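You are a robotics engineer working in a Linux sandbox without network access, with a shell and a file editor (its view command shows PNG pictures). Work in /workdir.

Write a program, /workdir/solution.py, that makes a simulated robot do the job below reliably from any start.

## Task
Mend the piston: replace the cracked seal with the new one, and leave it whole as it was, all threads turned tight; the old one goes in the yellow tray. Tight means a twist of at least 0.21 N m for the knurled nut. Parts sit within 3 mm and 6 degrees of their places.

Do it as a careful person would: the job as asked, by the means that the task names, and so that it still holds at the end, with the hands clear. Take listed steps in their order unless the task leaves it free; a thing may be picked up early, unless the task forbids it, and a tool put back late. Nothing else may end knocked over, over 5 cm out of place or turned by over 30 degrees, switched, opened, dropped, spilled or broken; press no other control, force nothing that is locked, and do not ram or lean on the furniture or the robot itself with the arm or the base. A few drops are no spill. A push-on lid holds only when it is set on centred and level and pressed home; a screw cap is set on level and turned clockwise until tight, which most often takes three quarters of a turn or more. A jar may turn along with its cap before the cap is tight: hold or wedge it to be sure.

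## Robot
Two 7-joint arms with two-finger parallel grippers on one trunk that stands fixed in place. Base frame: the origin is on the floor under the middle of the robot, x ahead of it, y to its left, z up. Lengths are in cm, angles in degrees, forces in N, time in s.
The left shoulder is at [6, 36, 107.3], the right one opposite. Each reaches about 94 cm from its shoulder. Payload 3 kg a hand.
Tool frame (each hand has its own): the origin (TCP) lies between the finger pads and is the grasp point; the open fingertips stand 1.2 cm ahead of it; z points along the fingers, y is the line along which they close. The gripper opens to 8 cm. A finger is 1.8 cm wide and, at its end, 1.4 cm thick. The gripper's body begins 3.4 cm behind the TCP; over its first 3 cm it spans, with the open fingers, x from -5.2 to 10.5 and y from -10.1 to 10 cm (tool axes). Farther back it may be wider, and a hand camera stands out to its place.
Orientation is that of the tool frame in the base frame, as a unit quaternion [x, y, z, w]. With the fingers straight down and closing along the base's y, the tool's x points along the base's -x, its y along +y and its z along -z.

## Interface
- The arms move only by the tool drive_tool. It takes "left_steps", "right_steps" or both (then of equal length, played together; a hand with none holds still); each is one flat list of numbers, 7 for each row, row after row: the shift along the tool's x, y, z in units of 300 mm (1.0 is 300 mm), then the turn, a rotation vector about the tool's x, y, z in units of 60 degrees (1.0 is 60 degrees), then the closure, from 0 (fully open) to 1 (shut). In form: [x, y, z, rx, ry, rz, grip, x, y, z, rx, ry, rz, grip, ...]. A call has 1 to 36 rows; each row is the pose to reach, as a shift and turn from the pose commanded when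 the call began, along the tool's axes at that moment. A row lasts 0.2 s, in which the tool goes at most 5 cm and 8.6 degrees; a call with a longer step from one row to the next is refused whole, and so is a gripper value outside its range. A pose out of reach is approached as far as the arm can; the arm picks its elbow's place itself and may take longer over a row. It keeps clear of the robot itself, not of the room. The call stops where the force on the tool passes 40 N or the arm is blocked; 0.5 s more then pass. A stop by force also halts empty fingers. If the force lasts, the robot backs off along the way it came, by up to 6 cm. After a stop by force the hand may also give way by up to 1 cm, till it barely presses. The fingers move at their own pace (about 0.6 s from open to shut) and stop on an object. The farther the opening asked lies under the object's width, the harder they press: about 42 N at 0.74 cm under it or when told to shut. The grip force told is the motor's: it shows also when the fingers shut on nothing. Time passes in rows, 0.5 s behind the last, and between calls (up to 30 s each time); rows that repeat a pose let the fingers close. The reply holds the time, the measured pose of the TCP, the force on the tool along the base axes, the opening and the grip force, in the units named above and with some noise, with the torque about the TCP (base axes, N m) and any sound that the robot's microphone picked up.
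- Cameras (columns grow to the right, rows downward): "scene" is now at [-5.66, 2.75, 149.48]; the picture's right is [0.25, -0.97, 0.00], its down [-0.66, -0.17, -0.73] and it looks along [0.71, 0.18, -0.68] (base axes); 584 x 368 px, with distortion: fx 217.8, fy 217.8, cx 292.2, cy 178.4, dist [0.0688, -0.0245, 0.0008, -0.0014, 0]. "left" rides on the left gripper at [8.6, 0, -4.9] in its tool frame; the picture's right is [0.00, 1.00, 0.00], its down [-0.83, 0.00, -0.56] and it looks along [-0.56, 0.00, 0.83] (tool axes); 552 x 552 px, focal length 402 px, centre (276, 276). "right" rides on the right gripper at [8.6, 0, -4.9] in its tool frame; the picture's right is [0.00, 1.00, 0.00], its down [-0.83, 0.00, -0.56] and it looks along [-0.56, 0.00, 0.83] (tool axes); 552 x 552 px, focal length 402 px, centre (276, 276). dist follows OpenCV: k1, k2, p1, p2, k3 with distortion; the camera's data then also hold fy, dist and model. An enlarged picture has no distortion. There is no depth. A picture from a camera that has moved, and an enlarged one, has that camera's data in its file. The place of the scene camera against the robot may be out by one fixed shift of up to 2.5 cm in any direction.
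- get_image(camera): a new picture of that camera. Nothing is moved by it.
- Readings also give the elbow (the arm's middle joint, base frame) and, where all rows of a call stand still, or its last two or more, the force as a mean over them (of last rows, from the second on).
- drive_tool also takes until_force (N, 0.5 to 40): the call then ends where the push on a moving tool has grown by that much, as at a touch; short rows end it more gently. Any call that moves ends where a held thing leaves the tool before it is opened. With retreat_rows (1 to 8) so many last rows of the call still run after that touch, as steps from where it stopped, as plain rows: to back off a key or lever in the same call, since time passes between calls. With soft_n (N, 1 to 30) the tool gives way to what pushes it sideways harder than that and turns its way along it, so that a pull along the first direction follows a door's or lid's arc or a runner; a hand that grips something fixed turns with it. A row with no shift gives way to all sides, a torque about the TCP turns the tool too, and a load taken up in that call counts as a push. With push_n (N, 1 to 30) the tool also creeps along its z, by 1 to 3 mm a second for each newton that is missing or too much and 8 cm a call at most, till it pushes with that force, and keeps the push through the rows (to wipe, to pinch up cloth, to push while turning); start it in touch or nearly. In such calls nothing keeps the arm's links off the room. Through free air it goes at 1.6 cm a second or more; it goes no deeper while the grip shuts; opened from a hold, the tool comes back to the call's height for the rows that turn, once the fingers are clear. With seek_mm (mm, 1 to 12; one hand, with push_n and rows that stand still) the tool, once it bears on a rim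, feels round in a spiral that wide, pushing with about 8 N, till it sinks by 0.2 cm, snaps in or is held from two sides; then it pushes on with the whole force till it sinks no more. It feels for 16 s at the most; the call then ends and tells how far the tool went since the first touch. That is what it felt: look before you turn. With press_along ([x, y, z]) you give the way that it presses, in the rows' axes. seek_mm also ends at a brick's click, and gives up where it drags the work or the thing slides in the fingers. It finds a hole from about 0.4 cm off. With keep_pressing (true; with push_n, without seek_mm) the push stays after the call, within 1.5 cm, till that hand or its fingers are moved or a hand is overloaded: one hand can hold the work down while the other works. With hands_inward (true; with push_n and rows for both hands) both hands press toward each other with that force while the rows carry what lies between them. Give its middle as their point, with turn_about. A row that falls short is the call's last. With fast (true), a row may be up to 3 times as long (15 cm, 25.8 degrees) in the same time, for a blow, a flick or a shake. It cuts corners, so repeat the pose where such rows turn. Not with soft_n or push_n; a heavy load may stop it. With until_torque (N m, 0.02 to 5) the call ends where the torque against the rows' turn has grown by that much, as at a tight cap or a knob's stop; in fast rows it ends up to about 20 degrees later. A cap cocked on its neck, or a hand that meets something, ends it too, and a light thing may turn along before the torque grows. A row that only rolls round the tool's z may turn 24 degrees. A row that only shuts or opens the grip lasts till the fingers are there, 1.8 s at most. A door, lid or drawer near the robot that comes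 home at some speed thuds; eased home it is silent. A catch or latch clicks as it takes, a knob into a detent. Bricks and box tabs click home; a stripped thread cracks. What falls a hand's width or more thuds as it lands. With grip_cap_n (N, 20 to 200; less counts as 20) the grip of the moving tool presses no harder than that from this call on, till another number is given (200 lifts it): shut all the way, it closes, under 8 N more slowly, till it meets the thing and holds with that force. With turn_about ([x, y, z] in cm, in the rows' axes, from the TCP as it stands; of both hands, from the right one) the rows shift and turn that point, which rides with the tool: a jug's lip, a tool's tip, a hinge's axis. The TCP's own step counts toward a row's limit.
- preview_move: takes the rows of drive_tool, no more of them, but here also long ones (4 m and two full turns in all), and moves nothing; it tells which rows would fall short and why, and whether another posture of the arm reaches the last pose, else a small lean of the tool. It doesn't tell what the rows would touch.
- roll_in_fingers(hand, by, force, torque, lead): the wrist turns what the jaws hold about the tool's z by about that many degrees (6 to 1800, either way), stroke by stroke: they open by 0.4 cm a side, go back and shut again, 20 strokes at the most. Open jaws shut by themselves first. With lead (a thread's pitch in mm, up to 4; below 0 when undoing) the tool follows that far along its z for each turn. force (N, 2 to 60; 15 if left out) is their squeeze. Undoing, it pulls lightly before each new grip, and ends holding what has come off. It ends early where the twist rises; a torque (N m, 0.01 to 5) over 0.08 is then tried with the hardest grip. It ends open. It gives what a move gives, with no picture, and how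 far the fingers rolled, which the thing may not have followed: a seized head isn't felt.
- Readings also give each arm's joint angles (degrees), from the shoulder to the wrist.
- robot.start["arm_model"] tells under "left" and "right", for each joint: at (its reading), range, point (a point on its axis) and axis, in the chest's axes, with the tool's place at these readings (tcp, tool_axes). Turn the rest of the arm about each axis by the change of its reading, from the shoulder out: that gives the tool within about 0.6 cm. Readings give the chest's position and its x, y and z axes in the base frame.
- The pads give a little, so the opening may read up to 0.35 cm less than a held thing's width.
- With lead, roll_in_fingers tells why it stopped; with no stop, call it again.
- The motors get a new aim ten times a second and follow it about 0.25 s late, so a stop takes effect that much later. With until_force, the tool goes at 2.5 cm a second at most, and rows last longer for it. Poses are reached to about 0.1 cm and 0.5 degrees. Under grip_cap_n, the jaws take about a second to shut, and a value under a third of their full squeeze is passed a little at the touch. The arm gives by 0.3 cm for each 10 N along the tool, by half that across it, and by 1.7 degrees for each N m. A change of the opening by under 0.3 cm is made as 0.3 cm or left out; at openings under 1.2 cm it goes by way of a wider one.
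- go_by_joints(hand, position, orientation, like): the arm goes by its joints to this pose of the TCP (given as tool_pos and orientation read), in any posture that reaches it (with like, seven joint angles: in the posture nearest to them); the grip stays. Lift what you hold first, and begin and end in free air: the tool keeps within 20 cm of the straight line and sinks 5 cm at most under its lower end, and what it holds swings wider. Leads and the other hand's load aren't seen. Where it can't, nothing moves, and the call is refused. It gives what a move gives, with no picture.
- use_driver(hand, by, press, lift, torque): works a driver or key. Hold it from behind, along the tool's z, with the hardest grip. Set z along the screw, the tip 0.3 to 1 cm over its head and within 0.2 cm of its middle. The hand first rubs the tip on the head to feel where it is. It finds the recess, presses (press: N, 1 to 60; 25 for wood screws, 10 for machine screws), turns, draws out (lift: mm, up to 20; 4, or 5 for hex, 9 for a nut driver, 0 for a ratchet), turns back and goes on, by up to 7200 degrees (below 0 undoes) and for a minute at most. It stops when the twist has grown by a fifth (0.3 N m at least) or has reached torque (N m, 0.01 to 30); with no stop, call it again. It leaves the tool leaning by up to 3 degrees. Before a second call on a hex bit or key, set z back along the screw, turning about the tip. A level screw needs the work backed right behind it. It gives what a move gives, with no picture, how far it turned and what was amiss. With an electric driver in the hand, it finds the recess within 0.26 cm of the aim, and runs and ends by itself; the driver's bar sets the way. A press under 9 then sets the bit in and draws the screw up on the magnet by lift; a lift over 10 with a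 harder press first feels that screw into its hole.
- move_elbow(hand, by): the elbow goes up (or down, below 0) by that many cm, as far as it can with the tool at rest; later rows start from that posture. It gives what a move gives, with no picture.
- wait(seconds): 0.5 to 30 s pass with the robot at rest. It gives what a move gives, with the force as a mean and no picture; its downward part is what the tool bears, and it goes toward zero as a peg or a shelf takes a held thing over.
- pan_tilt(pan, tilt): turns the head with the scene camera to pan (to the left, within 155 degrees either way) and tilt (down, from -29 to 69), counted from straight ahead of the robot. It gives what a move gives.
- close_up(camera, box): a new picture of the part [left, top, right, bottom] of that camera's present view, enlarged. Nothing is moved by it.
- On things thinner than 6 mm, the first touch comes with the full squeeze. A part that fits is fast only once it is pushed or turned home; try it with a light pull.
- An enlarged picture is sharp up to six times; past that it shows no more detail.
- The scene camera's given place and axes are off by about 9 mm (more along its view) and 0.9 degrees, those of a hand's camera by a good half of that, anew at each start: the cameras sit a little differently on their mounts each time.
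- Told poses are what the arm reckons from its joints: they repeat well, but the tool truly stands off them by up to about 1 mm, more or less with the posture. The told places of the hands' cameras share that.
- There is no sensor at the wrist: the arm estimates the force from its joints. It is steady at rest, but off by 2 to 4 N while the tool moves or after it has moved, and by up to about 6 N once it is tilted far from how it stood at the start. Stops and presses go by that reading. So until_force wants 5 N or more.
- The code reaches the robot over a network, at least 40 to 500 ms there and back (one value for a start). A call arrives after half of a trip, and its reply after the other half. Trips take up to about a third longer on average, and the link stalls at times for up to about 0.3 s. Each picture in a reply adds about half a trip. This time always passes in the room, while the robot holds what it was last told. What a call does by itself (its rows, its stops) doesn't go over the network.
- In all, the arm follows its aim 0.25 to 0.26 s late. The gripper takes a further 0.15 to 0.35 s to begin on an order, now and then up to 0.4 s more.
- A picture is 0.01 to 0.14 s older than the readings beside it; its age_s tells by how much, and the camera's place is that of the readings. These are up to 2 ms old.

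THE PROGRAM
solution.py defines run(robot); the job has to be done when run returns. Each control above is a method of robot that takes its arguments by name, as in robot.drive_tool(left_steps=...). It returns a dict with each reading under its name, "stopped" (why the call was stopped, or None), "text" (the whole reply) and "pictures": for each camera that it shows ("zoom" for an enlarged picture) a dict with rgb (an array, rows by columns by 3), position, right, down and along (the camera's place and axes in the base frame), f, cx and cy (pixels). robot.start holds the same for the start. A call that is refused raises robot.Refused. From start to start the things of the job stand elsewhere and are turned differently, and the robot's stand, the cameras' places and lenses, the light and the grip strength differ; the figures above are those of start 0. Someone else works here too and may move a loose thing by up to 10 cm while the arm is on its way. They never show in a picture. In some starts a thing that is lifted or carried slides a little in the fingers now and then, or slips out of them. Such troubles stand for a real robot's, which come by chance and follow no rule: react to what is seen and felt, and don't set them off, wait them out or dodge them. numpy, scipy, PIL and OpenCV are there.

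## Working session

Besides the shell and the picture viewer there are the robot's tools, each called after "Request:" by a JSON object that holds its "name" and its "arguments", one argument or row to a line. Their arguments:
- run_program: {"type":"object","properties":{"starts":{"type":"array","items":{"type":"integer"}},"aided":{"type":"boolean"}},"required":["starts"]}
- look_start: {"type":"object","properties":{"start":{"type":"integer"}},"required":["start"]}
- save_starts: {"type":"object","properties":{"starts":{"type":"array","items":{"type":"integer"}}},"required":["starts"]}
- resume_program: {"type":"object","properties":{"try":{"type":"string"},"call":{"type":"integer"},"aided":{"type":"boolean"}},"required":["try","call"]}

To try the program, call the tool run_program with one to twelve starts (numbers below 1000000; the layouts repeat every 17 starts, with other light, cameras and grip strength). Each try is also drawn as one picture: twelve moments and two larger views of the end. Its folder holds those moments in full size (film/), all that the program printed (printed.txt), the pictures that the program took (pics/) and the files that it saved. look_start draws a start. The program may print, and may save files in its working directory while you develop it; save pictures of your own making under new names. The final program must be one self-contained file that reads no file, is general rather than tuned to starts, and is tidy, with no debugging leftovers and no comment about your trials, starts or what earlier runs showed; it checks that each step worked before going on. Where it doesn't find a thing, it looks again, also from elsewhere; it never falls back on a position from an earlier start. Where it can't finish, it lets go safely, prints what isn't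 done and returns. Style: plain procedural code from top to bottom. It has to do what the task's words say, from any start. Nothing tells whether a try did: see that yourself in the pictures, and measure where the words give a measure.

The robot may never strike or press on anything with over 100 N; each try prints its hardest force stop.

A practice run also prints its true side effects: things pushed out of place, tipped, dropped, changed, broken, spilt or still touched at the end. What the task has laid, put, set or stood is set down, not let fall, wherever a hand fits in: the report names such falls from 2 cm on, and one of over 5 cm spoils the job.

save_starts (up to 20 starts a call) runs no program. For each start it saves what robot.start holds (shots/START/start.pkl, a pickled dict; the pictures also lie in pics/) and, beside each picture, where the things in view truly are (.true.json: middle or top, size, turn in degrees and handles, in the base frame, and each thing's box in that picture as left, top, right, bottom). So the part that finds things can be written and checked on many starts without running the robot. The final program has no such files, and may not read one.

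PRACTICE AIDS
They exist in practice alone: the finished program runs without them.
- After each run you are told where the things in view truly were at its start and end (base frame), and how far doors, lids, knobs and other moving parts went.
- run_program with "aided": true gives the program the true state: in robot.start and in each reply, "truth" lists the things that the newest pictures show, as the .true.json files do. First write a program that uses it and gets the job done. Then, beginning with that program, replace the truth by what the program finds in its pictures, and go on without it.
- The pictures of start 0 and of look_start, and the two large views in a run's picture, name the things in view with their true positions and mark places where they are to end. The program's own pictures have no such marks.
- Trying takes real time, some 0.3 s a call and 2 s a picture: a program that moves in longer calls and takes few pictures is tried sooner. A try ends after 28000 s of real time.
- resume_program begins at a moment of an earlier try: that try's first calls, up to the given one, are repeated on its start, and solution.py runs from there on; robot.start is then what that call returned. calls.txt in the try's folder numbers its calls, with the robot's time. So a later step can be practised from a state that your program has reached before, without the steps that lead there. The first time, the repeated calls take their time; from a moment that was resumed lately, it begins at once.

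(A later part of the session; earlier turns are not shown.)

```bash
cd /workdir; cut -c1-230 runs/011_start0/out.txt | grep -v "unscrew\|  cal" | sed 's/stopped in row/row/; s/the force on the tool changed by the amount asked/FORCE/; s/; the commanded pose is now the measured one//' | cut -c1-210
```

```text
   0.0 == find the piston
   0.0 scene [149.75 184.  ] [60.   0.  81.6] 0.0
   0.0 scene [275.35 178.4 ] [70.25 31.   81.6 ] 0.344
   4.0     @ [ 35.98 -29.9  116.29] F [-0.5, 0.4, 0.5] Tz -0.14 w 8.0 0.1 ["right joints allow a turn about the tool's z of: [180.0, -270.0]"] {'new': ([64.6, 20.1, 74.5], -66.0, 0), 'bra': ([68.2, 30.8, 83.1],
   4.0     @ [ 41.73  46.37 108.42] F [-0.2, 1.8, 1.3] Tz -0.04 w 8.0 0.1 ["right joints allow a turn about the tool's z of: [180.0, -270.0]"] 
   6.1     @ [ 58.31  31.96 104.56] F [1.6, 1.9, 1.0] Tz 0.02 w 8.0 0.1 ["left joints allow a turn about the tool's z of: [200.0, -120.0]"] 
   6.1 sight [67.5 32.  81.6] 0.475 [67.19 32.05 82.22] 0.564 [195. 179. 157.]
   6.1 == measure the piston
   8.4     @ [ 57.74  41.66 102.25] F [0.9, 0.7, 3.4] Tz 0.01 w 8.0 0.0 ["left joints allow a turn about the tool's z of: [190.0, -120.0]"] 
  10.9     @ [ 56.74  23.74 102.25] F [0.9, 0.2, 1.4] Tz 0.02 w 8.0 0.0 ["left joints allow a turn about the tool's z of: [210.0, -100.0]"] 
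  13.0     @ [62.15 32.38 90.2 ] F [1.4, 0.5, 1.0] Tz 0.06 w 8.0 0.0 ["left joints allow a turn about the tool's z of: [250.0, -160.0]"] 
  16.1     @ [67.15 32.02 89.27] F [-0.1, 0.0, 1.9] Tz -0.01 w 8.0 0.0 ["left joints allow a turn about the tool's z of: [290.0, -110.0]"] 
  18.9     @ [67.23 32.08 89.25] F [1.0, 2.4, 0.5] Tz 0.07 w 8.0 0.0 ["left joints allow a turn about the tool's z of: [330.0, -60.0]"] 
  22.8     @ [65.25 32.18 94.18] F [1.4, 0.3, 1.9] Tz -0.09 w 8.0 0.1 ["left joints allow a turn about the tool's z of: [240.0, -120.0]"] 
  26.7     @ [67.15 32.13 89.21] F [0.6, 1.7, 2.6] Tz -0.01 w 8.0 0.1 ["left joints allow a turn about the tool's z of: [150.0, -240.0]"] 
  29.4     @ [67.18 31.98 89.26] F [1.6, 0.6, 1.9] Tz -0.01 w 8.0 0.2 ["left joints allow a turn about the tool's z of: [200.0, -200.0]"] 
  32.2     @ [67.18 32.04 89.24] F [1.2, 1.3, 0.8] Tz 0.03 w 8.0 0.1 ["left joints allow a turn about the tool's z of: [240.0, -150.0]"] 
  32.2 mount [68.29 30.75 81.73] [-1.07  0.37  0.65] [-0.63 -0.27  0.36] 0.645 
  34.4     @ [67.18 32.05 89.22] F [1.2, 1.3, 0.9] Tz 0.02 w 1.62 0.0 ["left joints allow a turn about the tool's z of: [240.0, -150.0]"] 
  35.5     @ [68.35 30.73 87.28] F [0.0, 0.7, 0.7] Tz -0.06 w 1.62 0.0 ["left joints allow a turn about the tool's z of: [240.0, -150.0]"] 
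  36.8     @ [68.25 30.8  86.53] F [0.4, 0.6, 1.3] Tz 0.23 w 1.62 0.2 ["left joints allow a turn about the tool's z of: [240.0, -150.0]"] 
  38.3     @ [68.26 30.79 86.52] F [0.4, 1.4, 1.5] Tz 0.09 w 1.62 0.1 ["left joints allow a turn about the tool's z of: [240.0, -150.0]", "row 4 (left hand): the force on the tool changed by as much as was aske
  38.3 touch [68.26 30.79 86.52] -0.014
  38.3 mount [68.29 30.75 81.72] [-1.07  0.36  0.66] [-0.63 -0.27  0.36] 0.631 
  39.4     @ [68.23 30.78 88.25] F [0.0, 1.4, 1.5] Tz -0.04 w 1.62 0.1 ["left joints allow a turn about the tool's z of: [240.0, -150.0]"] 
  39.4 == map the table
  40.7     @ [64.6  29.15 94.2 ] F [0.7, 0.6, 1.7] Tz -0.04 w 1.62 0.1 ["left joints allow a turn about the tool's z of: [250.0, -120.0]"] 
  43.3     @ [ 49.26  22.13 104.19] F [1.1, 1.2, 1.0] Tz -0.02 w 1.62 0.0 ["left joints allow a turn about the tool's z of: [290.0, -90.0]"] 
  44.8     @ [ 45.36  25.47 104.12] F [1.9, 1.4, 2.6] Tz -0.01 w 1.62 0.0 ["left joints allow a turn about the tool's z of: [320.0, -100.0]"] 
  46.3     @ [ 51.89  25.14 107.07] F [0.9, 1.1, 1.6] Tz 0.11 w 1.62 0.1 ["left joints allow a turn about the tool's z of: [290.0, -50.0]"] 
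  48.8     @ [ 49.1   22.1  104.18] F [2.2, 1.5, 2.8] Tz 0.12 w 1.62 0.1 ["left joints allow a turn about the tool's z of: [270.0, -140.0]"] 
  50.3     @ [ 49.14  27.15 104.13] F [1.7, 1.1, 1.5] Tz 0.09 w 1.62 0.1 ["left joints allow a turn about the tool's z of: [260.0, -150.0]"] 
  51.8     @ [ 53.15  22.15 107.04] F [0.1, 1.0, 1.1] Tz -0.01 w 1.62 0.0 ["left joints allow a turn about the tool's z of: [240.0, -140.0]"] 
  51.8 survey [68.29 30.75 81.72] 2148 541 
  51.8 == take off the nut
  56.0     @ [68.35 30.81 88.43] F [0.4, 0.9, 1.4] Tz -0.11 w 1.62 0.2 ["left joints allow a turn about the tool's z of: [250.0, -150.0]"] 
  56.0   fit 10 nut [68.38 30.73 83.66] off [ 0.08 -0.03 -0.56] lean 0.391 q 0.649 
  60.0     @ [68.32 30.75 88.3 ] F [0.1, 1.4, 2.3] Tz 0.11 w 4.42 0.1 ["left joints allow a turn about the tool's z of: [140.0, -250.0]"] 
  61.1     @ [68.23 30.74 88.31] F [0.2, 1.6, 1.7] Tz -0.04 w 4.42 0.0 ["left joints allow a turn about the tool's z of: [140.0, -250.0]"] 
  62.6     @ [68.32 30.74 85.18] F [1.3, 1.9, 1.5] Tz 0.17 w 4.42 0.1 ["left joints allow a turn about the tool's z of: [140.0, -250.0]"] 
  64.0     @ [68.28 30.75 85.18] F [0.9, 1.4, 2.1] Tz 0.07 w 2.92 38.1 ["left joints allow a turn about the tool's z of: [140.0, -250.0]"] 
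  66.5     @ [68.26 30.71 85.26] F [-2.4, 1.4, 1.2] Tz 0.06 w 2.92 38.7 ["left joints allow a turn about the tool's z of: [340.0, -50.0]"] {'knu': ([68.2, 30.8, 84.5], 155.0, 0)}
  67.8     @ [68.3  30.73 85.22] F [1.9, 2.4, 0.7] Tz 0.02 w 4.42 0.0 ["left joints allow a turn about the tool's z of: [340.0, -50.0]"] 
  70.2     @ [68.31 30.67 85.28] F [1.5, 1.0, 3.0] Tz 0.16 w 4.42 0.1 ["left joints allow a turn about the tool's z of: [140.0, -250.0]"] 
  71.3     @ [68.33 30.8  85.2 ] F [1.2, 1.6, 2.7] Tz 0.1 w 4.42 0.1 ["left joints allow a turn about the tool's z of: [140.0, -250.0]"] 
  72.4     @ [68.33 30.79 85.31] F [1.3, 1.1, 2.6] Tz 0.13 w 4.42 0.1 ["left joints allow a turn about the tool's z of: [140.0, -250.0]"] 
  73.5     @ [68.23 30.78 85.31] F [1.8, 1.1, 3.1] Tz 0.17 w 4.42 0.2 ["left joints allow a turn about the tool's z of: [140.0, -250.0]"] 
  74.9     @ [68.27 30.75 85.32] F [3.5, 0.6, 3.2] Tz 0.15 w 2.88 35.8 ["left joints allow a turn about the tool's z of: [140.0, -250.0]"] 
  77.4     @ [68.25 30.74 85.38] F [1.4, -2.7, 3.4] Tz -0.05 w 2.81 41.1 ["left joints allow a turn about the tool's z of: [340.0, -50.0]"] {'knu': ([68.2, 30.8, 84.5], -12.0, 0)}
  78.6     @ [68.24 30.76 85.25] F [1.4, 0.9, 0.5] Tz 0.01 w 4.41 0.1 ["left joints allow a turn about the tool's z of: [340.0, -50.0]"] 
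  81.2     @ [68.21 30.8  85.27] F [0.8, 2.0, 1.8] Tz -0.12 w 4.41 0.2 ["left joints allow a turn about the tool's z of: [140.0, -250.0]"] 
  82.3     @ [68.34 30.68 85.35] F [1.6, 1.5, 2.3] Tz 0.03 w 4.41 0.1 ["left joints allow a turn about the tool's z of: [140.0, -250.0]"] 
  83.4     @ [68.23 30.79 85.35] F [2.2, 1.1, 1.6] Tz 0.03 w 4.41 0.1 ["left joints allow a turn about the tool's z of: [140.0, -250.0]"] 
  84.5     @ [68.35 30.81 85.38] F [2.0, 1.1, 1.8] Tz -0.03 w 4.41 0.0 ["left joints allow a turn about the tool's z of: [140.0, -250.0]"] 
  85.7     @ [68.31 30.82 85.37] F [-0.6, 1.4, 2.5] Tz 0.01 w 2.92 38.7 ["left joints allow a turn about the tool's z of: [140.0, -250.0]"] 
  88.2     @ [68.27 30.67 85.43] F [-1.6, 0.3, 4.7] Tz 0.05 w 2.92 38.9 ["left joints allow a turn about the tool's z of: [340.0, -50.0]"] {'knu': ([68.2, 30.8, 84.6], -171.0, 0)}
  89.8     @ [68.27 30.67 85.44] F [2.5, 1.3, 2.2] Tz 0.04 w 4.42 0.1 ["left joints allow a turn about the tool's z of: [340.0, -50.0]"] 
  92.4     @ [68.37 30.74 85.39] F [1.9, 0.4, 2.5] Tz -0.01 w 4.42 0.0 ["left joints allow a turn about the tool's z of: [140.0, -250.0]"] 
  93.5     @ [68.26 30.74 85.35] F [1.7, 1.2, 2.0] Tz 0.12 w 4.42 0.0 ["left joints allow a turn about the tool's z of: [140.0, -250.0]"] 
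  94.8     @ [68.27 30.74 85.36] F [2.2, 0.8, 2.0] Tz 0.15 w 2.85 34.8 ["left joints allow a turn about the tool's z of: [140.0, -250.0]"] {'knu': ([68.2, 30.8, 84.6], -172.0, 0)}
  97.4     @ [68.26 30.74 85.41] F [0.3, 0.8, 2.3] Tz -0.07 w 2.82 41.5 ["left joints allow a turn about the tool's z of: [340.0, -50.0]"] {'knu': ([68.2, 30.8, 84.7], 25.0, 0)}
  98.4     @ [68.27 30.75 85.42] F [1.0, 1.9, 2.3] Tz -0.11 w 4.42 0.1 ["left joints allow a turn about the tool's z of: [340.0, -50.0]"] 
 100.9     @ [68.23 30.78 85.39] F [2.4, 1.3, 1.6] Tz 0.01 w 4.42 0.1 ["left joints allow a turn about the tool's z of: [140.0, -250.0]"] 
 102.0     @ [68.29 30.77 85.46] F [1.9, 1.7, 1.8] Tz -0.05 w 4.42 0.1 ["left joints allow a turn about the tool's z of: [140.0, -250.0]"] 
 103.3     @ [68.27 30.75 85.45] F [1.2, 1.4, 2.3] Tz -0.11 w 2.94 38.8 ["left joints allow a turn about the tool's z of: [140.0, -250.0]"] 
 105.7     @ [68.28 30.72 85.51] F [0.4, -0.1, 3.4] Tz 0.05 w 2.94 39.0 ["left joints allow a turn about the tool's z of: [340.0, -50.0]"] {'knu': ([68.2, 30.8, 84.7], -135.0, 0)}
 107.0     @ [68.28 30.72 85.52] F [1.0, 0.0, 3.0] Tz 0.04 w 4.44 0.2 ["left joints allow a turn about the tool's z of: [340.0, -50.0]"] 
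 109.5     @ [68.33 30.77 85.5 ] F [0.2, 2.2, 0.7] Tz 0.07 w 4.44 0.0 ["left joints allow a turn about the tool's z of: [140.0, -250.0]"] 
 110.5     @ [68.24 30.73 85.51] F [0.4, 1.3, 1.5] Tz -0.14 w 4.44 0.1 ["left joints allow a turn about the tool's z of: [140.0, -250.0]"] 
 111.6     @ [68.35 30.73 85.6 ] F [-0.1, 0.3, 1.6] Tz -0.05 w 4.44 0.0 ["left joints allow a turn about the tool's z of: [140.0, -250.0]"] 
 112.6     @ [68.35 30.72 85.6 ] F [-0.1, 0.3, 1.7] Tz -0.07 w 4.44 0.1 ["left joints allow a turn about the tool's z of: [140.0, -250.0]"] 
 113.9     @ [68.3  30.75 85.62] F [-0.4, 0.6, 4.1] Tz 0.03 w 2.81 41.4 ["left joints allow a turn about the tool's z of: [140.0, -250.0]"] {'knu': ([68.2, 30.8, 84.7], -139.0, 0)}
 116.4     @ [68.28 30.72 85.66] F [-1.6, 2.0, 4.7] Tz 0.0 w 2.81 41.6 ["left joints allow a turn about the tool's z of: [340.0, -50.0]"] {'knu': ([68.2, 30.8, 84.8], 61.0, 0)}
 117.6     @ [68.28 30.74 85.56] F [0.5, 1.9, 1.9] Tz 0.06 w 4.41 0.1 ["left joints allow a turn about the tool's z of: [340.0, -50.0]"] 
 120.1     @ [68.28 30.67 85.55] F [-0.1, 1.7, 1.2] Tz 0.11 w 4.41 0.0 ["left joints allow a turn about the tool's z of: [140.0, -250.0]"] 
 121.2     @ [68.3  30.87 85.62] F [0.6, 1.2, 2.4] Tz 0.0 w 4.41 0.1 ["left joints allow a turn about the tool's z of: [140.0, -250.0]"] 
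 122.2     @ [68.33 30.76 85.63] F [1.0, 1.9, 2.5] Tz 0.05 w 4.41 0.0 ["left joints allow a turn about the tool's z of: [140.0, -250.0]"] 
 123.7     @ [68.3  30.76 85.63] F [-0.4, 2.0, 2.5] Tz 0.05 w 2.94 39.3 ["left joints allow a turn about the tool's z of: [140.0, -250.0]"] 
 126.2     @ [68.26 30.72 85.69] F [0.0, 0.2, 1.0] Tz 0.08 w 2.94 39.0 ["left joints allow a turn about the tool's z of: [340.0, -50.0]"] {'knu': ([68.2, 30.8, 84.9], -99.0, 0)}
 127.2     @ [68.25 30.73 85.69] F [0.3, 1.3, 0.9] Tz 0.07 w 4.44 0.0 ["left joints allow a turn about the tool's z of: [340.0, -50.0]"] 
 129.7     @ [68.27 30.76 85.66] F [1.3, 1.5, 1.0] Tz -0.06 w 4.44 0.1 ["left joints allow a turn about the tool's z of: [140.0, -250.0]"] 
 130.8     @ [68.3  30.74 85.69] F [-0.1, 0.7, 1.9] Tz 0.0 w 4.44 0.0 ["left joints allow a turn about the tool's z of: [140.0, -250.0]"] 
 132.6     @ [68.26 30.76 85.68] F [0.2, 0.9, 1.9] Tz 0.0 w 2.82 41.7 ["left joints allow a turn about the tool's z of: [140.0, -250.0]"] {'knu': ([68.2, 30.8, 84.9], -103.0, 0)}
 135.1     @ [68.25 30.74 85.74] F [1.3, 1.7, 1.3] Tz 0.06 w 2.82 41.2 ["left joints allow a turn about the tool's z of: [340.0, -50.0]"] {'knu': ([68.2, 30.8, 84.9], 97.0, 0)}
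 136.3     @ [68.25 30.74 85.74] F [1.7, 1.3, 1.3] Tz 0.01 w 4.42 0.0 ["left joints allow a turn about the tool's z of: [340.0, -50.0]"] {'knu': ([68.2, 30.8, 84.9], 96.0, 0)}
 138.8     @ [68.25 30.73 85.7 ] F [1.0, 1.5, 1.6] Tz 0.02 w 4.42 0.0 ["left joints allow a turn about the tool's z of: [140.0, -250.0]"] 
 139.9     @ [68.37 30.74 85.74] F [0.5, 2.0, 1.1] Tz -0.05 w 4.42 0.0 ["left joints allow a turn about the tool's z of: [140.0, -250.0]"] 
 140.9     @ [68.25 30.69 85.75] F [0.3, 1.9, 1.8] Tz 0.08 w 4.42 0.0 ["left joints allow a turn about the tool's z of: [140.0, -250.0]"] 
 142.0     @ [68.32 30.85 85.83] F [0.7, 1.1, 1.2] Tz 0.03 w 4.42 0.0 ["left joints allow a turn about the tool's z of: [140.0, -250.0]"] 
 143.2     @ [68.3  30.85 85.83] F [0.0, 1.1, 1.3] Tz 0.0 w 2.92 38.3 ["left joints allow a turn about the tool's z of: [140.0, -250.0]"] 
 145.7     @ [68.28 30.63 85.9 ] F [-1.3, -2.7, 3.8] Tz -0.13 w 2.92 38.1 ["left joints allow a turn about the tool's z of: [340.0, -50.0]"] {'knu': ([68.2, 30.8, 85.0], -63.0, 0)}
 147.0     @ [68.28 30.63 85.9 ] F [1.1, 0.4, 1.4] Tz -0.07 w 2.92 37.4 ["left joints allow a turn about the tool's z of: [340.0, -50.0]", "row 3 (left hand): the force on the tool changed by as much as was ask
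 148.0     @ [68.28 30.63 85.91] F [1.3, 0.3, 1.6] Tz -0.11 w 4.42 0.0 ["left joints allow a turn about the tool's z of: [340.0, -50.0]"] 
 150.5     @ [68.26 30.67 85.86] F [0.6, 0.6, 1.0] Tz 0.06 w 4.42 0.0 ["left joints allow a turn about the tool's z of: [140.0, -250.0]"] 
 151.6     @ [68.25 30.68 85.85] F [1.9, 0.5, 1.2] Tz -0.11 w 4.42 0.1 ["left joints allow a turn about the tool's z of: [140.0, -250.0]"] 
 152.7     @ [68.32 30.81 85.87] F [1.4, -0.2, 1.4] Tz -0.08 w 4.42 0.0 ["left joints allow a turn about the tool's z of: [140.0, -250.0]"] 
 153.7     @ [68.3  30.77 85.86] F [1.8, -0.1, 1.2] Tz 0.12 w 4.42 0.1 ["left joints allow a turn about the tool's z of: [140.0, -250.0]"] 
 155.0     @ [68.3  30.77 85.87] F [0.4, 2.2, 1.5] Tz 0.03 w 2.81 41.3 ["left joints allow a turn about the tool's z of: [140.0, -250.0]"] {'knu': ([68.2, 30.8, 85.0], -67.0, 0)}
 157.5     @ [68.27 30.71 85.94] F [-3.6, 3.4, 5.7] Tz -0.04 w 2.81 41.7 ["left joints allow a turn about the tool's z of: [340.0, -50.0]"] {'knu': ([68.2, 30.8, 85.1], 133.0, 0)}
 158.8     @ [68.27 30.71 85.94] F [-0.8, 2.0, 2.1] Tz -0.03 w 2.81 41.4 ["left joints allow a turn about the tool's z of: [340.0, -50.0]", "row 3 (left hand): the force on the tool changed by as much as was as
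 159.9     @ [68.28 30.71 85.96] F [0.6, 1.9, 2.7] Tz -0.02 w 4.41 0.1 ["left joints allow a turn about the tool's z of: [340.0, -50.0]"] 
 162.4     @ [68.24 30.73 85.99] F [2.0, 1.0, 0.9] Tz -0.02 w 4.41 0.1 ["left joints allow a turn about the tool's z of: [140.0, -250.0]"] 
 163.4     @ [68.37 30.73 85.87] F [1.7, -0.1, 1.5] Tz 0.11 w 4.41 0.0 ["left joints allow a turn about the tool's z of: [140.0, -250.0]"] 
 164.5     @ [68.26 30.71 85.86] F [1.0, 1.3, 1.7] Tz -0.01 w 4.41 0.1 ["left joints allow a turn about the tool's z of: [140.0, -250.0]"] 
 165.6     @ [68.26 30.81 85.98] F [0.9, 1.1, 2.0] Tz -0.06 w 4.41 0.1 ["left joints allow a turn about the tool's z of: [140.0, -250.0]"] 
 166.8     @ [68.31 30.8  85.98] F [2.9, 0.2, 1.5] Tz -0.1 w 2.92 38.5 ["left joints allow a turn about the tool's z of: [140.0, -250.0]"] 
 169.3     @ [68.27 30.71 86.04] F [1.7, -0.5, 3.0] Tz -0.02 w 2.92 39.1 ["left joints allow a turn about the tool's z of: [340.0, -50.0]"] {'knu': ([68.2, 30.8, 85.1], -26.0, 0)}
 170.6     @ [68.25 30.75 86.35] F [2.4, -1.2, -0.6] Tz -0.05 w 2.92 38.0 ["left joints allow a turn about the tool's z of: [340.0, -50.0]"] {'knu': ([68.2, 30.8, 85.4], -26.0, 0)}
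< truncated lines 110-306 >
...]"] 
 447.4     @ [68.29 30.8  85.79] F [0.6, 1.1, 2.6] Tz -0.05 w 4.37 0.0 ["left joints allow a turn about the tool's z of: [340.0, -50.0]"] 
 448.5     @ [68.35 30.7  85.8 ] F [0.7, 1.1, 2.5] Tz -0.02 w 4.37 0.1 ["left joints allow a turn about the tool's z of: [340.0, -50.0]"] 
 449.5     @ [68.22 30.78 85.79] F [0.9, 1.0, 1.6] Tz -0.01 w 4.37 0.1 ["left joints allow a turn about the tool's z of: [340.0, -50.0]"] 
 450.6     @ [68.32 30.78 85.71] F [0.5, 1.4, 1.8] Tz -0.16 w 4.37 0.1 ["left joints allow a turn about the tool's z of: [340.0, -50.0]"] 
 450.6   fit 28 nut [68.32 30.83 84.18] off [ 0.02  0.   -0.03] lean 0.39 q 0.575 
 452.2     @ [68.27 30.77 85.7 ] F [0.0, 1.3, 1.7] Tz -0.11 w 2.88 17.1 ["left joints allow a turn about the tool's z of: [340.0, -50.0]"] {'knu': ([68.2, 30.8, 85.0], 93.0, 0)}
 454.7     @ [68.27 30.69 85.64] F [-1.4, -2.1, 1.2] Tz -0.1 w 2.83 19.3 ["left joints allow a turn about the tool's z of: [140.0, -250.0]"] {'knu': ([68.2, 30.8, 84.9], -104.0, 0)}
 454.7 screw 2 0.462 -100.117 19.3 
 455.9     @ [68.33 30.82 85.76] F [-0.1, 1.1, 0.8] Tz -0.08 w 4.44 0.0 ["left joints allow a turn about the tool's z of: [140.0, -250.0]"] 
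 458.4     @ [68.29 30.8  85.77] F [2.0, 1.9, 0.6] Tz -0.13 w 4.44 0.1 ["left joints allow a turn about the tool's z of: [340.0, -50.0]"] 
 459.4     @ [68.32 30.71 85.68] F [2.1, 1.3, 1.7] Tz -0.12 w 4.44 0.1 ["left joints allow a turn about the tool's z of: [340.0, -50.0]"] 
 460.5     @ [68.31 30.79 85.77] F [1.7, 1.5, 1.6] Tz 0.01 w 4.44 0.0 ["left joints allow a turn about the tool's z of: [340.0, -50.0]"] 
 461.6     @ [68.32 30.7  85.67] F [1.4, 2.0, 1.4] Tz 0.13 w 4.44 0.1 ["left joints allow a turn about the tool's z of: [340.0, -50.0]"] 
 461.6   fit 29 nut [68.31 30.82 84.12] off [-0.01 -0.01 -0.06] lean 0.461 q 0.572 
 463.1     @ [68.27 30.68 85.67] F [0.4, 1.6, 2.3] Tz 0.07 w 2.95 21.0 ["left joints allow a turn about the tool's z of: [340.0, -50.0]"] 
 465.6     @ [68.28 30.79 85.62] F [1.4, 2.5, 1.5] Tz -0.09 w 2.95 20.9 ["left joints allow a turn about the tool's z of: [140.0, -250.0]"] {'knu': ([68.2, 30.8, 84.8], 56.0, 0)}
 465.6 screw 3 0.399 -100.438 20.9 
 466.9     @ [68.3  30.78 85.76] F [2.0, 0.8, 1.3] Tz -0.07 w 4.37 0.0 ["left joints allow a turn about the tool's z of: [140.0, -250.0]"] {'knu': ([68.2, 30.8, 84.8], 57.0, 0)}
 469.3     @ [68.33 30.82 85.76] F [1.4, 2.9, 0.5] Tz -0.06 w 4.37 0.0 ["left joints allow a turn about the tool's z of: [340.0, -50.0]"] 
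 470.4     @ [68.3  30.69 85.62] F [0.9, 2.6, 0.9] Tz -0.06 w 4.37 0.1 ["left joints allow a turn about the tool's z of: [340.0, -50.0]"] 
 471.4     @ [68.25 30.77 85.63] F [1.9, 2.5, 1.6] Tz 0.07 w 4.37 0.0 ["left joints allow a turn about the tool's z of: [340.0, -50.0]"] 
 472.5     @ [68.3  30.67 85.75] F [2.0, 2.2, 1.8] Tz -0.09 w 4.37 0.1 ["left joints allow a turn about the tool's z of: [340.0, -50.0]"] 
 472.5   fit 30 nut [68.31 30.8  84.05] off [-0.   -0.02 -0.07] lean 0.338 q 0.598 
 474.1     @ [68.29 30.68 85.74] F [1.5, 2.4, 2.2] Tz 0.03 w 2.86 20.5 ["left joints allow a turn about the tool's z of: [340.0, -50.0]"] 
 476.6     @ [68.29 30.79 85.68] F [0.3, 3.9, 1.7] Tz -0.1 w 2.83 19.4 ["left joints allow a turn about the tool's z of: [140.0, -250.0]"] {'knu': ([68.2, 30.8, 84.8], -140.0, 0)}
 476.6 screw 4 0.327 -100.278 19.4 
 478.6     @ [68.29 30.79 85.69] F [1.2, 0.2, 1.4] Tz -0.07 w 4.42 0.0 ["left joints allow a turn about the tool's z of: [140.0, -250.0]"] {'knu': ([68.2, 30.8, 84.8], -141.0, 0)}
 481.2     @ [68.28 30.7  85.7 ] F [1.4, 0.8, 1.5] Tz -0.26 w 4.42 0.0 ["left joints allow a turn about the tool's z of: [340.0, -50.0]"] 
 482.3     @ [68.25 30.8  85.61] F [0.7, 0.9, 0.4] Tz 0.06 w 4.42 0.1 ["left joints allow a turn about the tool's z of: [340.0, -50.0]"] 
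 483.3     @ [68.38 30.71 85.61] F [0.4, 1.1, 1.0] Tz 0.01 w 4.42 0.0 ["left joints allow a turn about the tool's z of: [340.0, -50.0]"] 
 484.4     @ [68.26 30.68 85.63] F [0.6, 1.0, 1.1] Tz -0.16 w 4.42 0.1 ["left joints allow a turn about the tool's z of: [340.0, -50.0]"] 
 484.4   fit 31 nut [68.3  30.8  83.97] off [-0.   -0.   -0.08] lean 0.363 q 0.585 
 485.9     @ [68.28 30.75 85.61] F [0.9, 0.9, 2.0] Tz -0.04 w 2.95 21.2 ["left joints allow a turn about the tool's z of: [340.0, -50.0]"] 
 488.4     @ [68.28 30.72 85.56] F [0.9, 0.8, 1.6] Tz 0.0 w 2.95 20.1 ["left joints allow a turn about the tool's z of: [140.0, -250.0]"] {'knu': ([68.2, 30.8, 84.7], 19.0, 0)}
 488.4 screw 5 0.251 -100.368 20.1 
 489.7     @ [68.29 30.71 85.57] F [0.9, 0.2, 1.7] Tz 0.03 w 4.35 0.1 ["left joints allow a turn about the tool's z of: [140.0, -250.0]"] 
 492.1     @ [68.26 30.76 85.59] F [1.2, 0.4, 0.6] Tz -0.19 w 4.35 0.0 ["left joints allow a turn about the tool's z of: [340.0, -50.0]"] 
 493.2     @ [68.3  30.76 85.48] F [1.9, 1.7, 1.8] Tz -0.06 w 4.35 0.0 ["left joints allow a turn about the tool's z of: [340.0, -50.0]"] 
 493.2   fit 32 nut [68.3  30.8  83.88] off [-0.01  0.   -0.09] lean 0.305 q 0.574 
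 494.8     @ [68.28 30.76 85.49] F [1.6, 1.6, 1.9] Tz -0.06 w 2.9 17.0 ["left joints allow a turn about the tool's z of: [340.0, -50.0]"] 
 498.1     @ [68.27 30.73 85.43] F [2.4, 1.8, 1.3] Tz -0.08 w 2.83 18.9 ["left joints allow a turn about the tool's z of: [140.0, -250.0]"] {'knu': ([68.2, 30.8, 84.6], -176.0, 0)}
 498.1 screw 6 0.162 -100.278 18.9 
 500.1     @ [68.28 30.74 85.55] F [1.6, 1.2, 1.5] Tz -0.09 w 4.44 0.1 ["left joints allow a turn about the tool's z of: [140.0, -250.0]"] 
 502.6     @ [68.24 30.76 85.54] F [2.2, 0.2, -0.5] Tz -0.17 w 4.44 0.0 ["left joints allow a turn about the tool's z of: [340.0, -50.0]"] 
 503.6     @ [68.35 30.72 85.41] F [1.3, 1.2, 0.8] Tz 0.0 w 4.44 0.0 ["left joints allow a turn about the tool's z of: [340.0, -50.0]"] 
 504.7     @ [68.3  30.77 85.39] F [1.7, 1.6, 0.7] Tz -0.12 w 4.44 0.0 ["left joints allow a turn about the tool's z of: [340.0, -50.0]"] 
 504.7   fit 33 nut [68.33 30.78 83.84] off [ 0.04 -0.01 -0.04] lean 0.363 q 0.578 
 506.3     @ [68.28 30.77 85.38] F [1.3, 1.6, 0.9] Tz -0.18 w 2.95 20.5 ["left joints allow a turn about the tool's z of: [340.0, -50.0]"] 
 510.3     @ [68.26 30.7  85.31] F [3.3, -0.9, 1.5] Tz -0.06 w 2.95 20.4 ["left joints allow a turn about the tool's z of: [140.0, -250.0]"] {'knu': ([68.2, 30.8, 84.6], -16.0, 0)}
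 510.3 screw 7 0.122 -100.278 20.4 
 511.6     @ [68.24 30.79 85.44] F [1.8, 1.5, 1.3] Tz -0.12 w 4.37 0.1 ["left joints allow a turn about the tool's z of: [140.0, -250.0]"] {'knu': ([68.2, 30.8, 84.6], -17.0, 0)}
 514.1     @ [68.29 30.81 85.42] F [0.4, 0.8, 2.0] Tz -0.22 w 4.37 0.0 ["left joints allow a turn about the tool's z of: [340.0, -50.0]"] 
 515.2     @ [68.28 30.68 85.35] F [1.3, 1.1, 1.4] Tz -0.13 w 4.37 0.1 ["left joints allow a turn about the tool's z of: [340.0, -50.0]"] 
 516.2     @ [68.27 30.77 85.44] F [1.8, 0.9, 1.2] Tz 0.03 w 4.37 0.1 ["left joints allow a turn about the tool's z of: [340.0, -50.0]"] 
 516.2   fit 34 nut [68.33 30.77 83.77] off [-0.   -0.02 -0.07] lean 0.358 q 0.59 
 517.8     @ [68.27 30.78 85.44] F [2.4, 1.0, 1.2] Tz 0.01 w 2.88 21.1 ["left joints allow a turn about the tool's z of: [340.0, -50.0]"] 
 520.3     @ [68.27 30.73 85.4 ] F [1.9, -1.3, 1.3] Tz -0.19 w 2.83 18.7 ["left joints allow a turn about the tool's z of: [140.0, -250.0]"] {'knu': ([68.2, 30.8, 84.5], 148.0, 0)}
 520.3 screw 8 0.049 -100.277 18.7 
 521.4     @ [68.28 30.78 85.42] F [0.7, 0.7, 1.4] Tz -0.06 w 4.42 0.0 ["left joints allow a turn about the tool's z of: [140.0, -250.0]"] 
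 523.8     @ [68.27 30.86 85.41] F [0.4, 1.1, 1.0] Tz 0.01 w 4.42 0.1 ["left joints allow a turn about the tool's z of: [340.0, -50.0]"] 
 524.9     @ [68.28 30.7  85.32] F [-0.3, 1.4, 1.8] Tz -0.19 w 4.42 0.1 ["left joints allow a turn about the tool's z of: [340.0, -50.0]"] 
 526.0     @ [68.28 30.69 85.32] F [-0.3, 1.3, 1.8] Tz -0.16 w 4.42 0.1 ["left joints allow a turn about the tool's z of: [340.0, -50.0]"] 
 527.1     @ [68.36 30.78 85.32] F [0.0, 1.0, 1.0] Tz -0.13 w 4.42 0.1 ["left joints allow a turn about the tool's z of: [340.0, -50.0]"] 
 527.1   fit 35 nut [68.32 30.81 83.7 ] off [-0.01  0.04 -0.07] lean 0.377 q 0.573 
 528.3     @ [68.37 30.77 85.33] F [0.0, 1.0, 1.0] Tz -0.13 w 4.42 0.1 ["left joints allow a turn about the tool's z of: [340.0, -50.0]"] 
 531.3     @ [68.27 30.74 85.29] F [1.5, 1.0, 1.7] Tz 0.01 w 4.42 0.0 ["left joints allow a turn about the tool's z of: [260.0, -130.0]"] 
 532.6     @ [68.27 30.73 85.3 ] F [1.4, 0.7, 1.6] Tz 0.0 w 2.92 38.1 ["left joints allow a turn about the tool's z of: [260.0, -130.0]"] 
 539.3     @ [68.28 30.76 85.28] F [0.3, 1.5, 0.9] Tz 0.04 w 2.92 37.7 ["left joints allow a turn about the tool's z of: [200.0, -190.0]"] {'knu': ([68.2, 30.8, 84.5], 88.0, 0)}
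 539.3 tighten 60.091 None 
 540.5     @ [68.28 30.75 85.28] F [-0.2, 1.1, 0.9] Tz 0.02 w 4.42 0.0 ["left joints allow a turn about the tool's z of: [200.0, -190.0]"] 
 543.2     @ [68.31 30.73 85.28] F [1.2, 2.7, 1.9] Tz -0.11 w 4.42 0.0 ["left joints allow a turn about the tool's z of: [260.0, -130.0]"] 
 545.3     @ [68.3  30.74 85.27] F [0.3, 2.8, 2.4] Tz -0.1 w 2.82 41.8 ["left joints allow a turn about the tool's z of: [260.0, -130.0]"] 
 551.9     @ [68.3  30.74 85.25] F [2.9, 1.0, 2.4] Tz -0.12 w 2.82 41.8 ["left joints allow a turn about the tool's z of: [200.0, -190.0]"] {'knu': ([68.2, 30.8, 84.5], 28.0, 0)}
 551.9 tighten 60.013 None 
 553.0     @ [68.3  30.73 85.25] F [2.1, 0.9, 2.4] Tz -0.09 w 4.42 0.1 ["left joints allow a turn about the tool's z of: [200.0, -190.0]"] 
 555.7     @ [68.3  30.8  85.28] F [1.5, 0.4, 2.0] Tz 0.02 w 4.42 0.1 ["left joints allow a turn about the tool's z of: [260.0, -130.0]"] 
 556.7     @ [68.31 30.8  85.28] F [1.1, 0.2, 2.0] Tz -0.05 w 4.42 0.1 ["left joints allow a turn about the tool's z of: [260.0, -130.0]"] 
 557.8     @ [68.22 30.66 85.27] F [1.3, 0.2, 1.3] Tz -0.16 w 4.42 0.1 ["left joints allow a turn about the tool's z of: [260.0, -130.0]"] 
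 559.0     @ [68.21 30.74 85.27] F [0.8, 1.7, 1.2] Tz -0.21 w 2.92 37.5 ["left joints allow a turn about the tool's z of: [260.0, -130.0]"] 
 568.5     @ [68.21 30.78 85.27] F [0.4, 4.0, 3.3] Tz -0.16 w 2.92 38.1 ["left joints allow a turn about the tool's z of: [200.0, -190.0]"] {'knu': ([68.2, 30.8, 84.4], -33.0, 0)}
 568.5 tighten 60.233 None 
 569.8     @ [68.26 30.67 85.26] F [1.9, 1.9, 2.3] Tz -0.05 w 4.42 0.1 ["left joints allow a turn about the tool's z of: [200.0, -190.0]"] 
 572.4     @ [68.33 30.74 85.31] F [1.6, 0.6, 2.2] Tz -0.02 w 4.42 0.0 ["left joints allow a turn about the tool's z of: [260.0, -130.0]"] 
 573.7     @ [68.32 30.74 85.3 ] F [1.3, 0.5, 2.2] Tz -0.01 w 2.92 38.0 ["left joints allow a turn about the tool's z of: [260.0, -130.0]"] 
 581.1     @ [68.31 30.7  85.28] F [1.9, -0.6, 2.0] Tz -0.04 w 2.92 37.6 ["left joints allow a turn about the tool's z of: [200.0, -190.0]"] {'knu': ([68.2, 30.8, 84.4], -93.0, 0)}
 581.1 tighten 60.233 None 
 582.4     @ [68.29 30.84 85.28] F [0.9, 1.4, 2.2] Tz -0.05 w 4.42 0.0 ["left joints allow a turn about the tool's z of: [200.0, -190.0]"] 
 585.1     @ [68.32 30.69 85.3 ] F [1.2, 1.3, 1.4] Tz -0.06 w 4.42 0.1 ["left joints allow a turn about the tool's z of: [260.0, -130.0]"] 
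 586.3     @ [68.31 30.69 85.31] F [0.7, 0.9, 1.5] Tz -0.04 w 4.42 0.1 ["left joints allow a turn about the tool's z of: [260.0, -130.0]"] 
 587.4     @ [68.26 30.81 85.19] F [1.1, 0.4, 1.9] Tz -0.02 w 4.42 0.0 ["left joints allow a turn about the tool's z of: [260.0, -130.0]"] 
 588.8     @ [68.28 30.76 85.18] F [2.6, -2.0, 1.7] Tz -0.09 w 2.82 33.7 ["left joints allow a turn about the tool's z of: [260.0, -130.0]"] 
 595.9     @ [68.28 30.75 85.16] F [2.8, -1.1, 2.5] Tz -0.06 w 2.82 34.4 ["left joints allow a turn about the tool's z of: [200.0, -190.0]"] {'knu': ([68.2, 30.8, 84.4], -152.0, 0)}
 595.9 tighten 59.538 None 
 597.2     @ [68.25 30.82 85.19] F [1.7, 2.1, 2.6] Tz 0.02 w 4.42 0.0 ["left joints allow a turn about the tool's z of: [200.0, -190.0]"] 
 599.6     @ [68.28 30.76 85.28] F [0.7, 1.6, 1.7] Tz 0.06 w 4.42 0.1 ["left joints allow a turn about the tool's z of: [260.0, -130.0]"] 
 600.9     @ [68.29 30.75 85.28] F [1.2, 1.5, 1.6] Tz 0.04 w 2.91 36.9 ["left joints allow a turn about the tool's z of: [260.0, -130.0]"] 
 604.5     @ [68.29 30.74 85.28] F [1.5, 0.9, 2.3] Tz -0.08 w 2.91 37.1 ["left joints allow a turn about the tool's z of: [240.0, -150.0]", 'row 12 (left hand): the torque grew by the amount asked; the commande
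 604.5 tighten 22.284 row 12 (left hand): the torque grew by the amount asked 
 605.6     @ [68.3  30.73 85.28] F [1.5, 0.7, 2.5] Tz -0.02 w 4.41 0.0 ["left joints allow a turn about the tool's z of: [240.0, -150.0]"] 
 607.0     @ [68.3  30.76 85.28] F [0.2, 1.1, 2.0] Tz -0.06 w 4.41 0.1 ["left joints allow a turn about the tool's z of: [260.0, -130.0]"] 
 608.3     @ [68.31 30.75 85.29] F [1.3, 0.7, 2.0] Tz -0.19 w 2.9 37.2 ["left joints allow a turn about the tool's z of: [260.0, -130.0]"] 
 610.7     @ [68.33 30.74 85.29] F [0.4, 0.5, 1.9] Tz -0.2 w 2.82 34.0 ["left joints allow a turn about the tool's z of: [250.0, -140.0]", 'row 7 (left hand): the torque grew by the amount asked; the commanded 
 610.7 tighten 10.824 row 7 (left hand): the torque grew by the amount asked 
 611.8     @ [68.33 30.74 85.29] F [0.1, 1.0, 1.8] Tz 0.04 w 4.41 0.1 ["left joints allow a turn about the tool's z of: [250.0, -140.0]"] 
 613.0     @ [68.33 30.75 85.3 ] F [2.0, 0.4, 1.3] Tz 0.02 w 4.41 0.1 ["left joints allow a turn about the tool's z of: [260.0, -130.0]"] 
 614.3     @ [68.33 30.76 85.3 ] F [1.8, 0.9, 1.3] Tz -0.01 w 2.9 36.8 ["left joints allow a turn about the tool's z of: [260.0, -130.0]"] 
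 616.9     @ [68.38 30.74 85.28] F [0.9, 1.4, 1.8] Tz -0.29 w 2.82 33.6 ["left joints allow a turn about the tool's z of: [250.0, -140.0]", 'row 8 (left hand): the torque grew by the amount asked; the commanded
 616.9 tighten 11.855 row 8 (left hand): the torque grew by the amount asked 
 618.1     @ [68.38 30.74 85.28] F [1.0, 1.0, 1.6] Tz -0.02 w 4.41 0.1 ["left joints allow a turn about the tool's z of: [250.0, -140.0]"] {'knu': ([68.2, 30.8, 84.4], -175.0, 0)}
 619.4     @ [68.37 30.74 88.34] F [1.4, 0.7, 1.0] Tz 0.02 w 4.41 0.0 ["left joints allow a turn about the tool's z of: [250.0, -140.0]"] 
 620.2     @ [68.37 30.74 88.34] F [1.4, 0.8, 0.9] Tz 0.03 w 4.41 0.0 ["left joints allow a turn about the tool's z of: [250.0, -140.0]"] 
 621.3     @ [68.27 30.7  88.32] F [1.0, 0.8, 1.3] Tz 0.03 w 4.41 0.0 ["left joints allow a turn about the tool's z of: [250.0, -140.0]"] 
 621.3   fit 36 nut [68.34 30.72 83.65] off [ 0.04 -0.04 -0.57] lean 0.342 q 0.653 
 622.9     @ [68.27 30.71 88.32] F [1.0, 0.8, 1.4] Tz 0.02 w 5.61 0.1 ["left joints allow a turn about the tool's z of: [250.0, -140.0]"] 
 625.6     @ [ 56.34  31.58 102.38] F [1.3, -0.3, 0.8] Tz -0.23 w 5.61 0.1 ["left joints allow a turn about the tool's z of: [210.0, -110.0]"] 
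 625.6 END 
```

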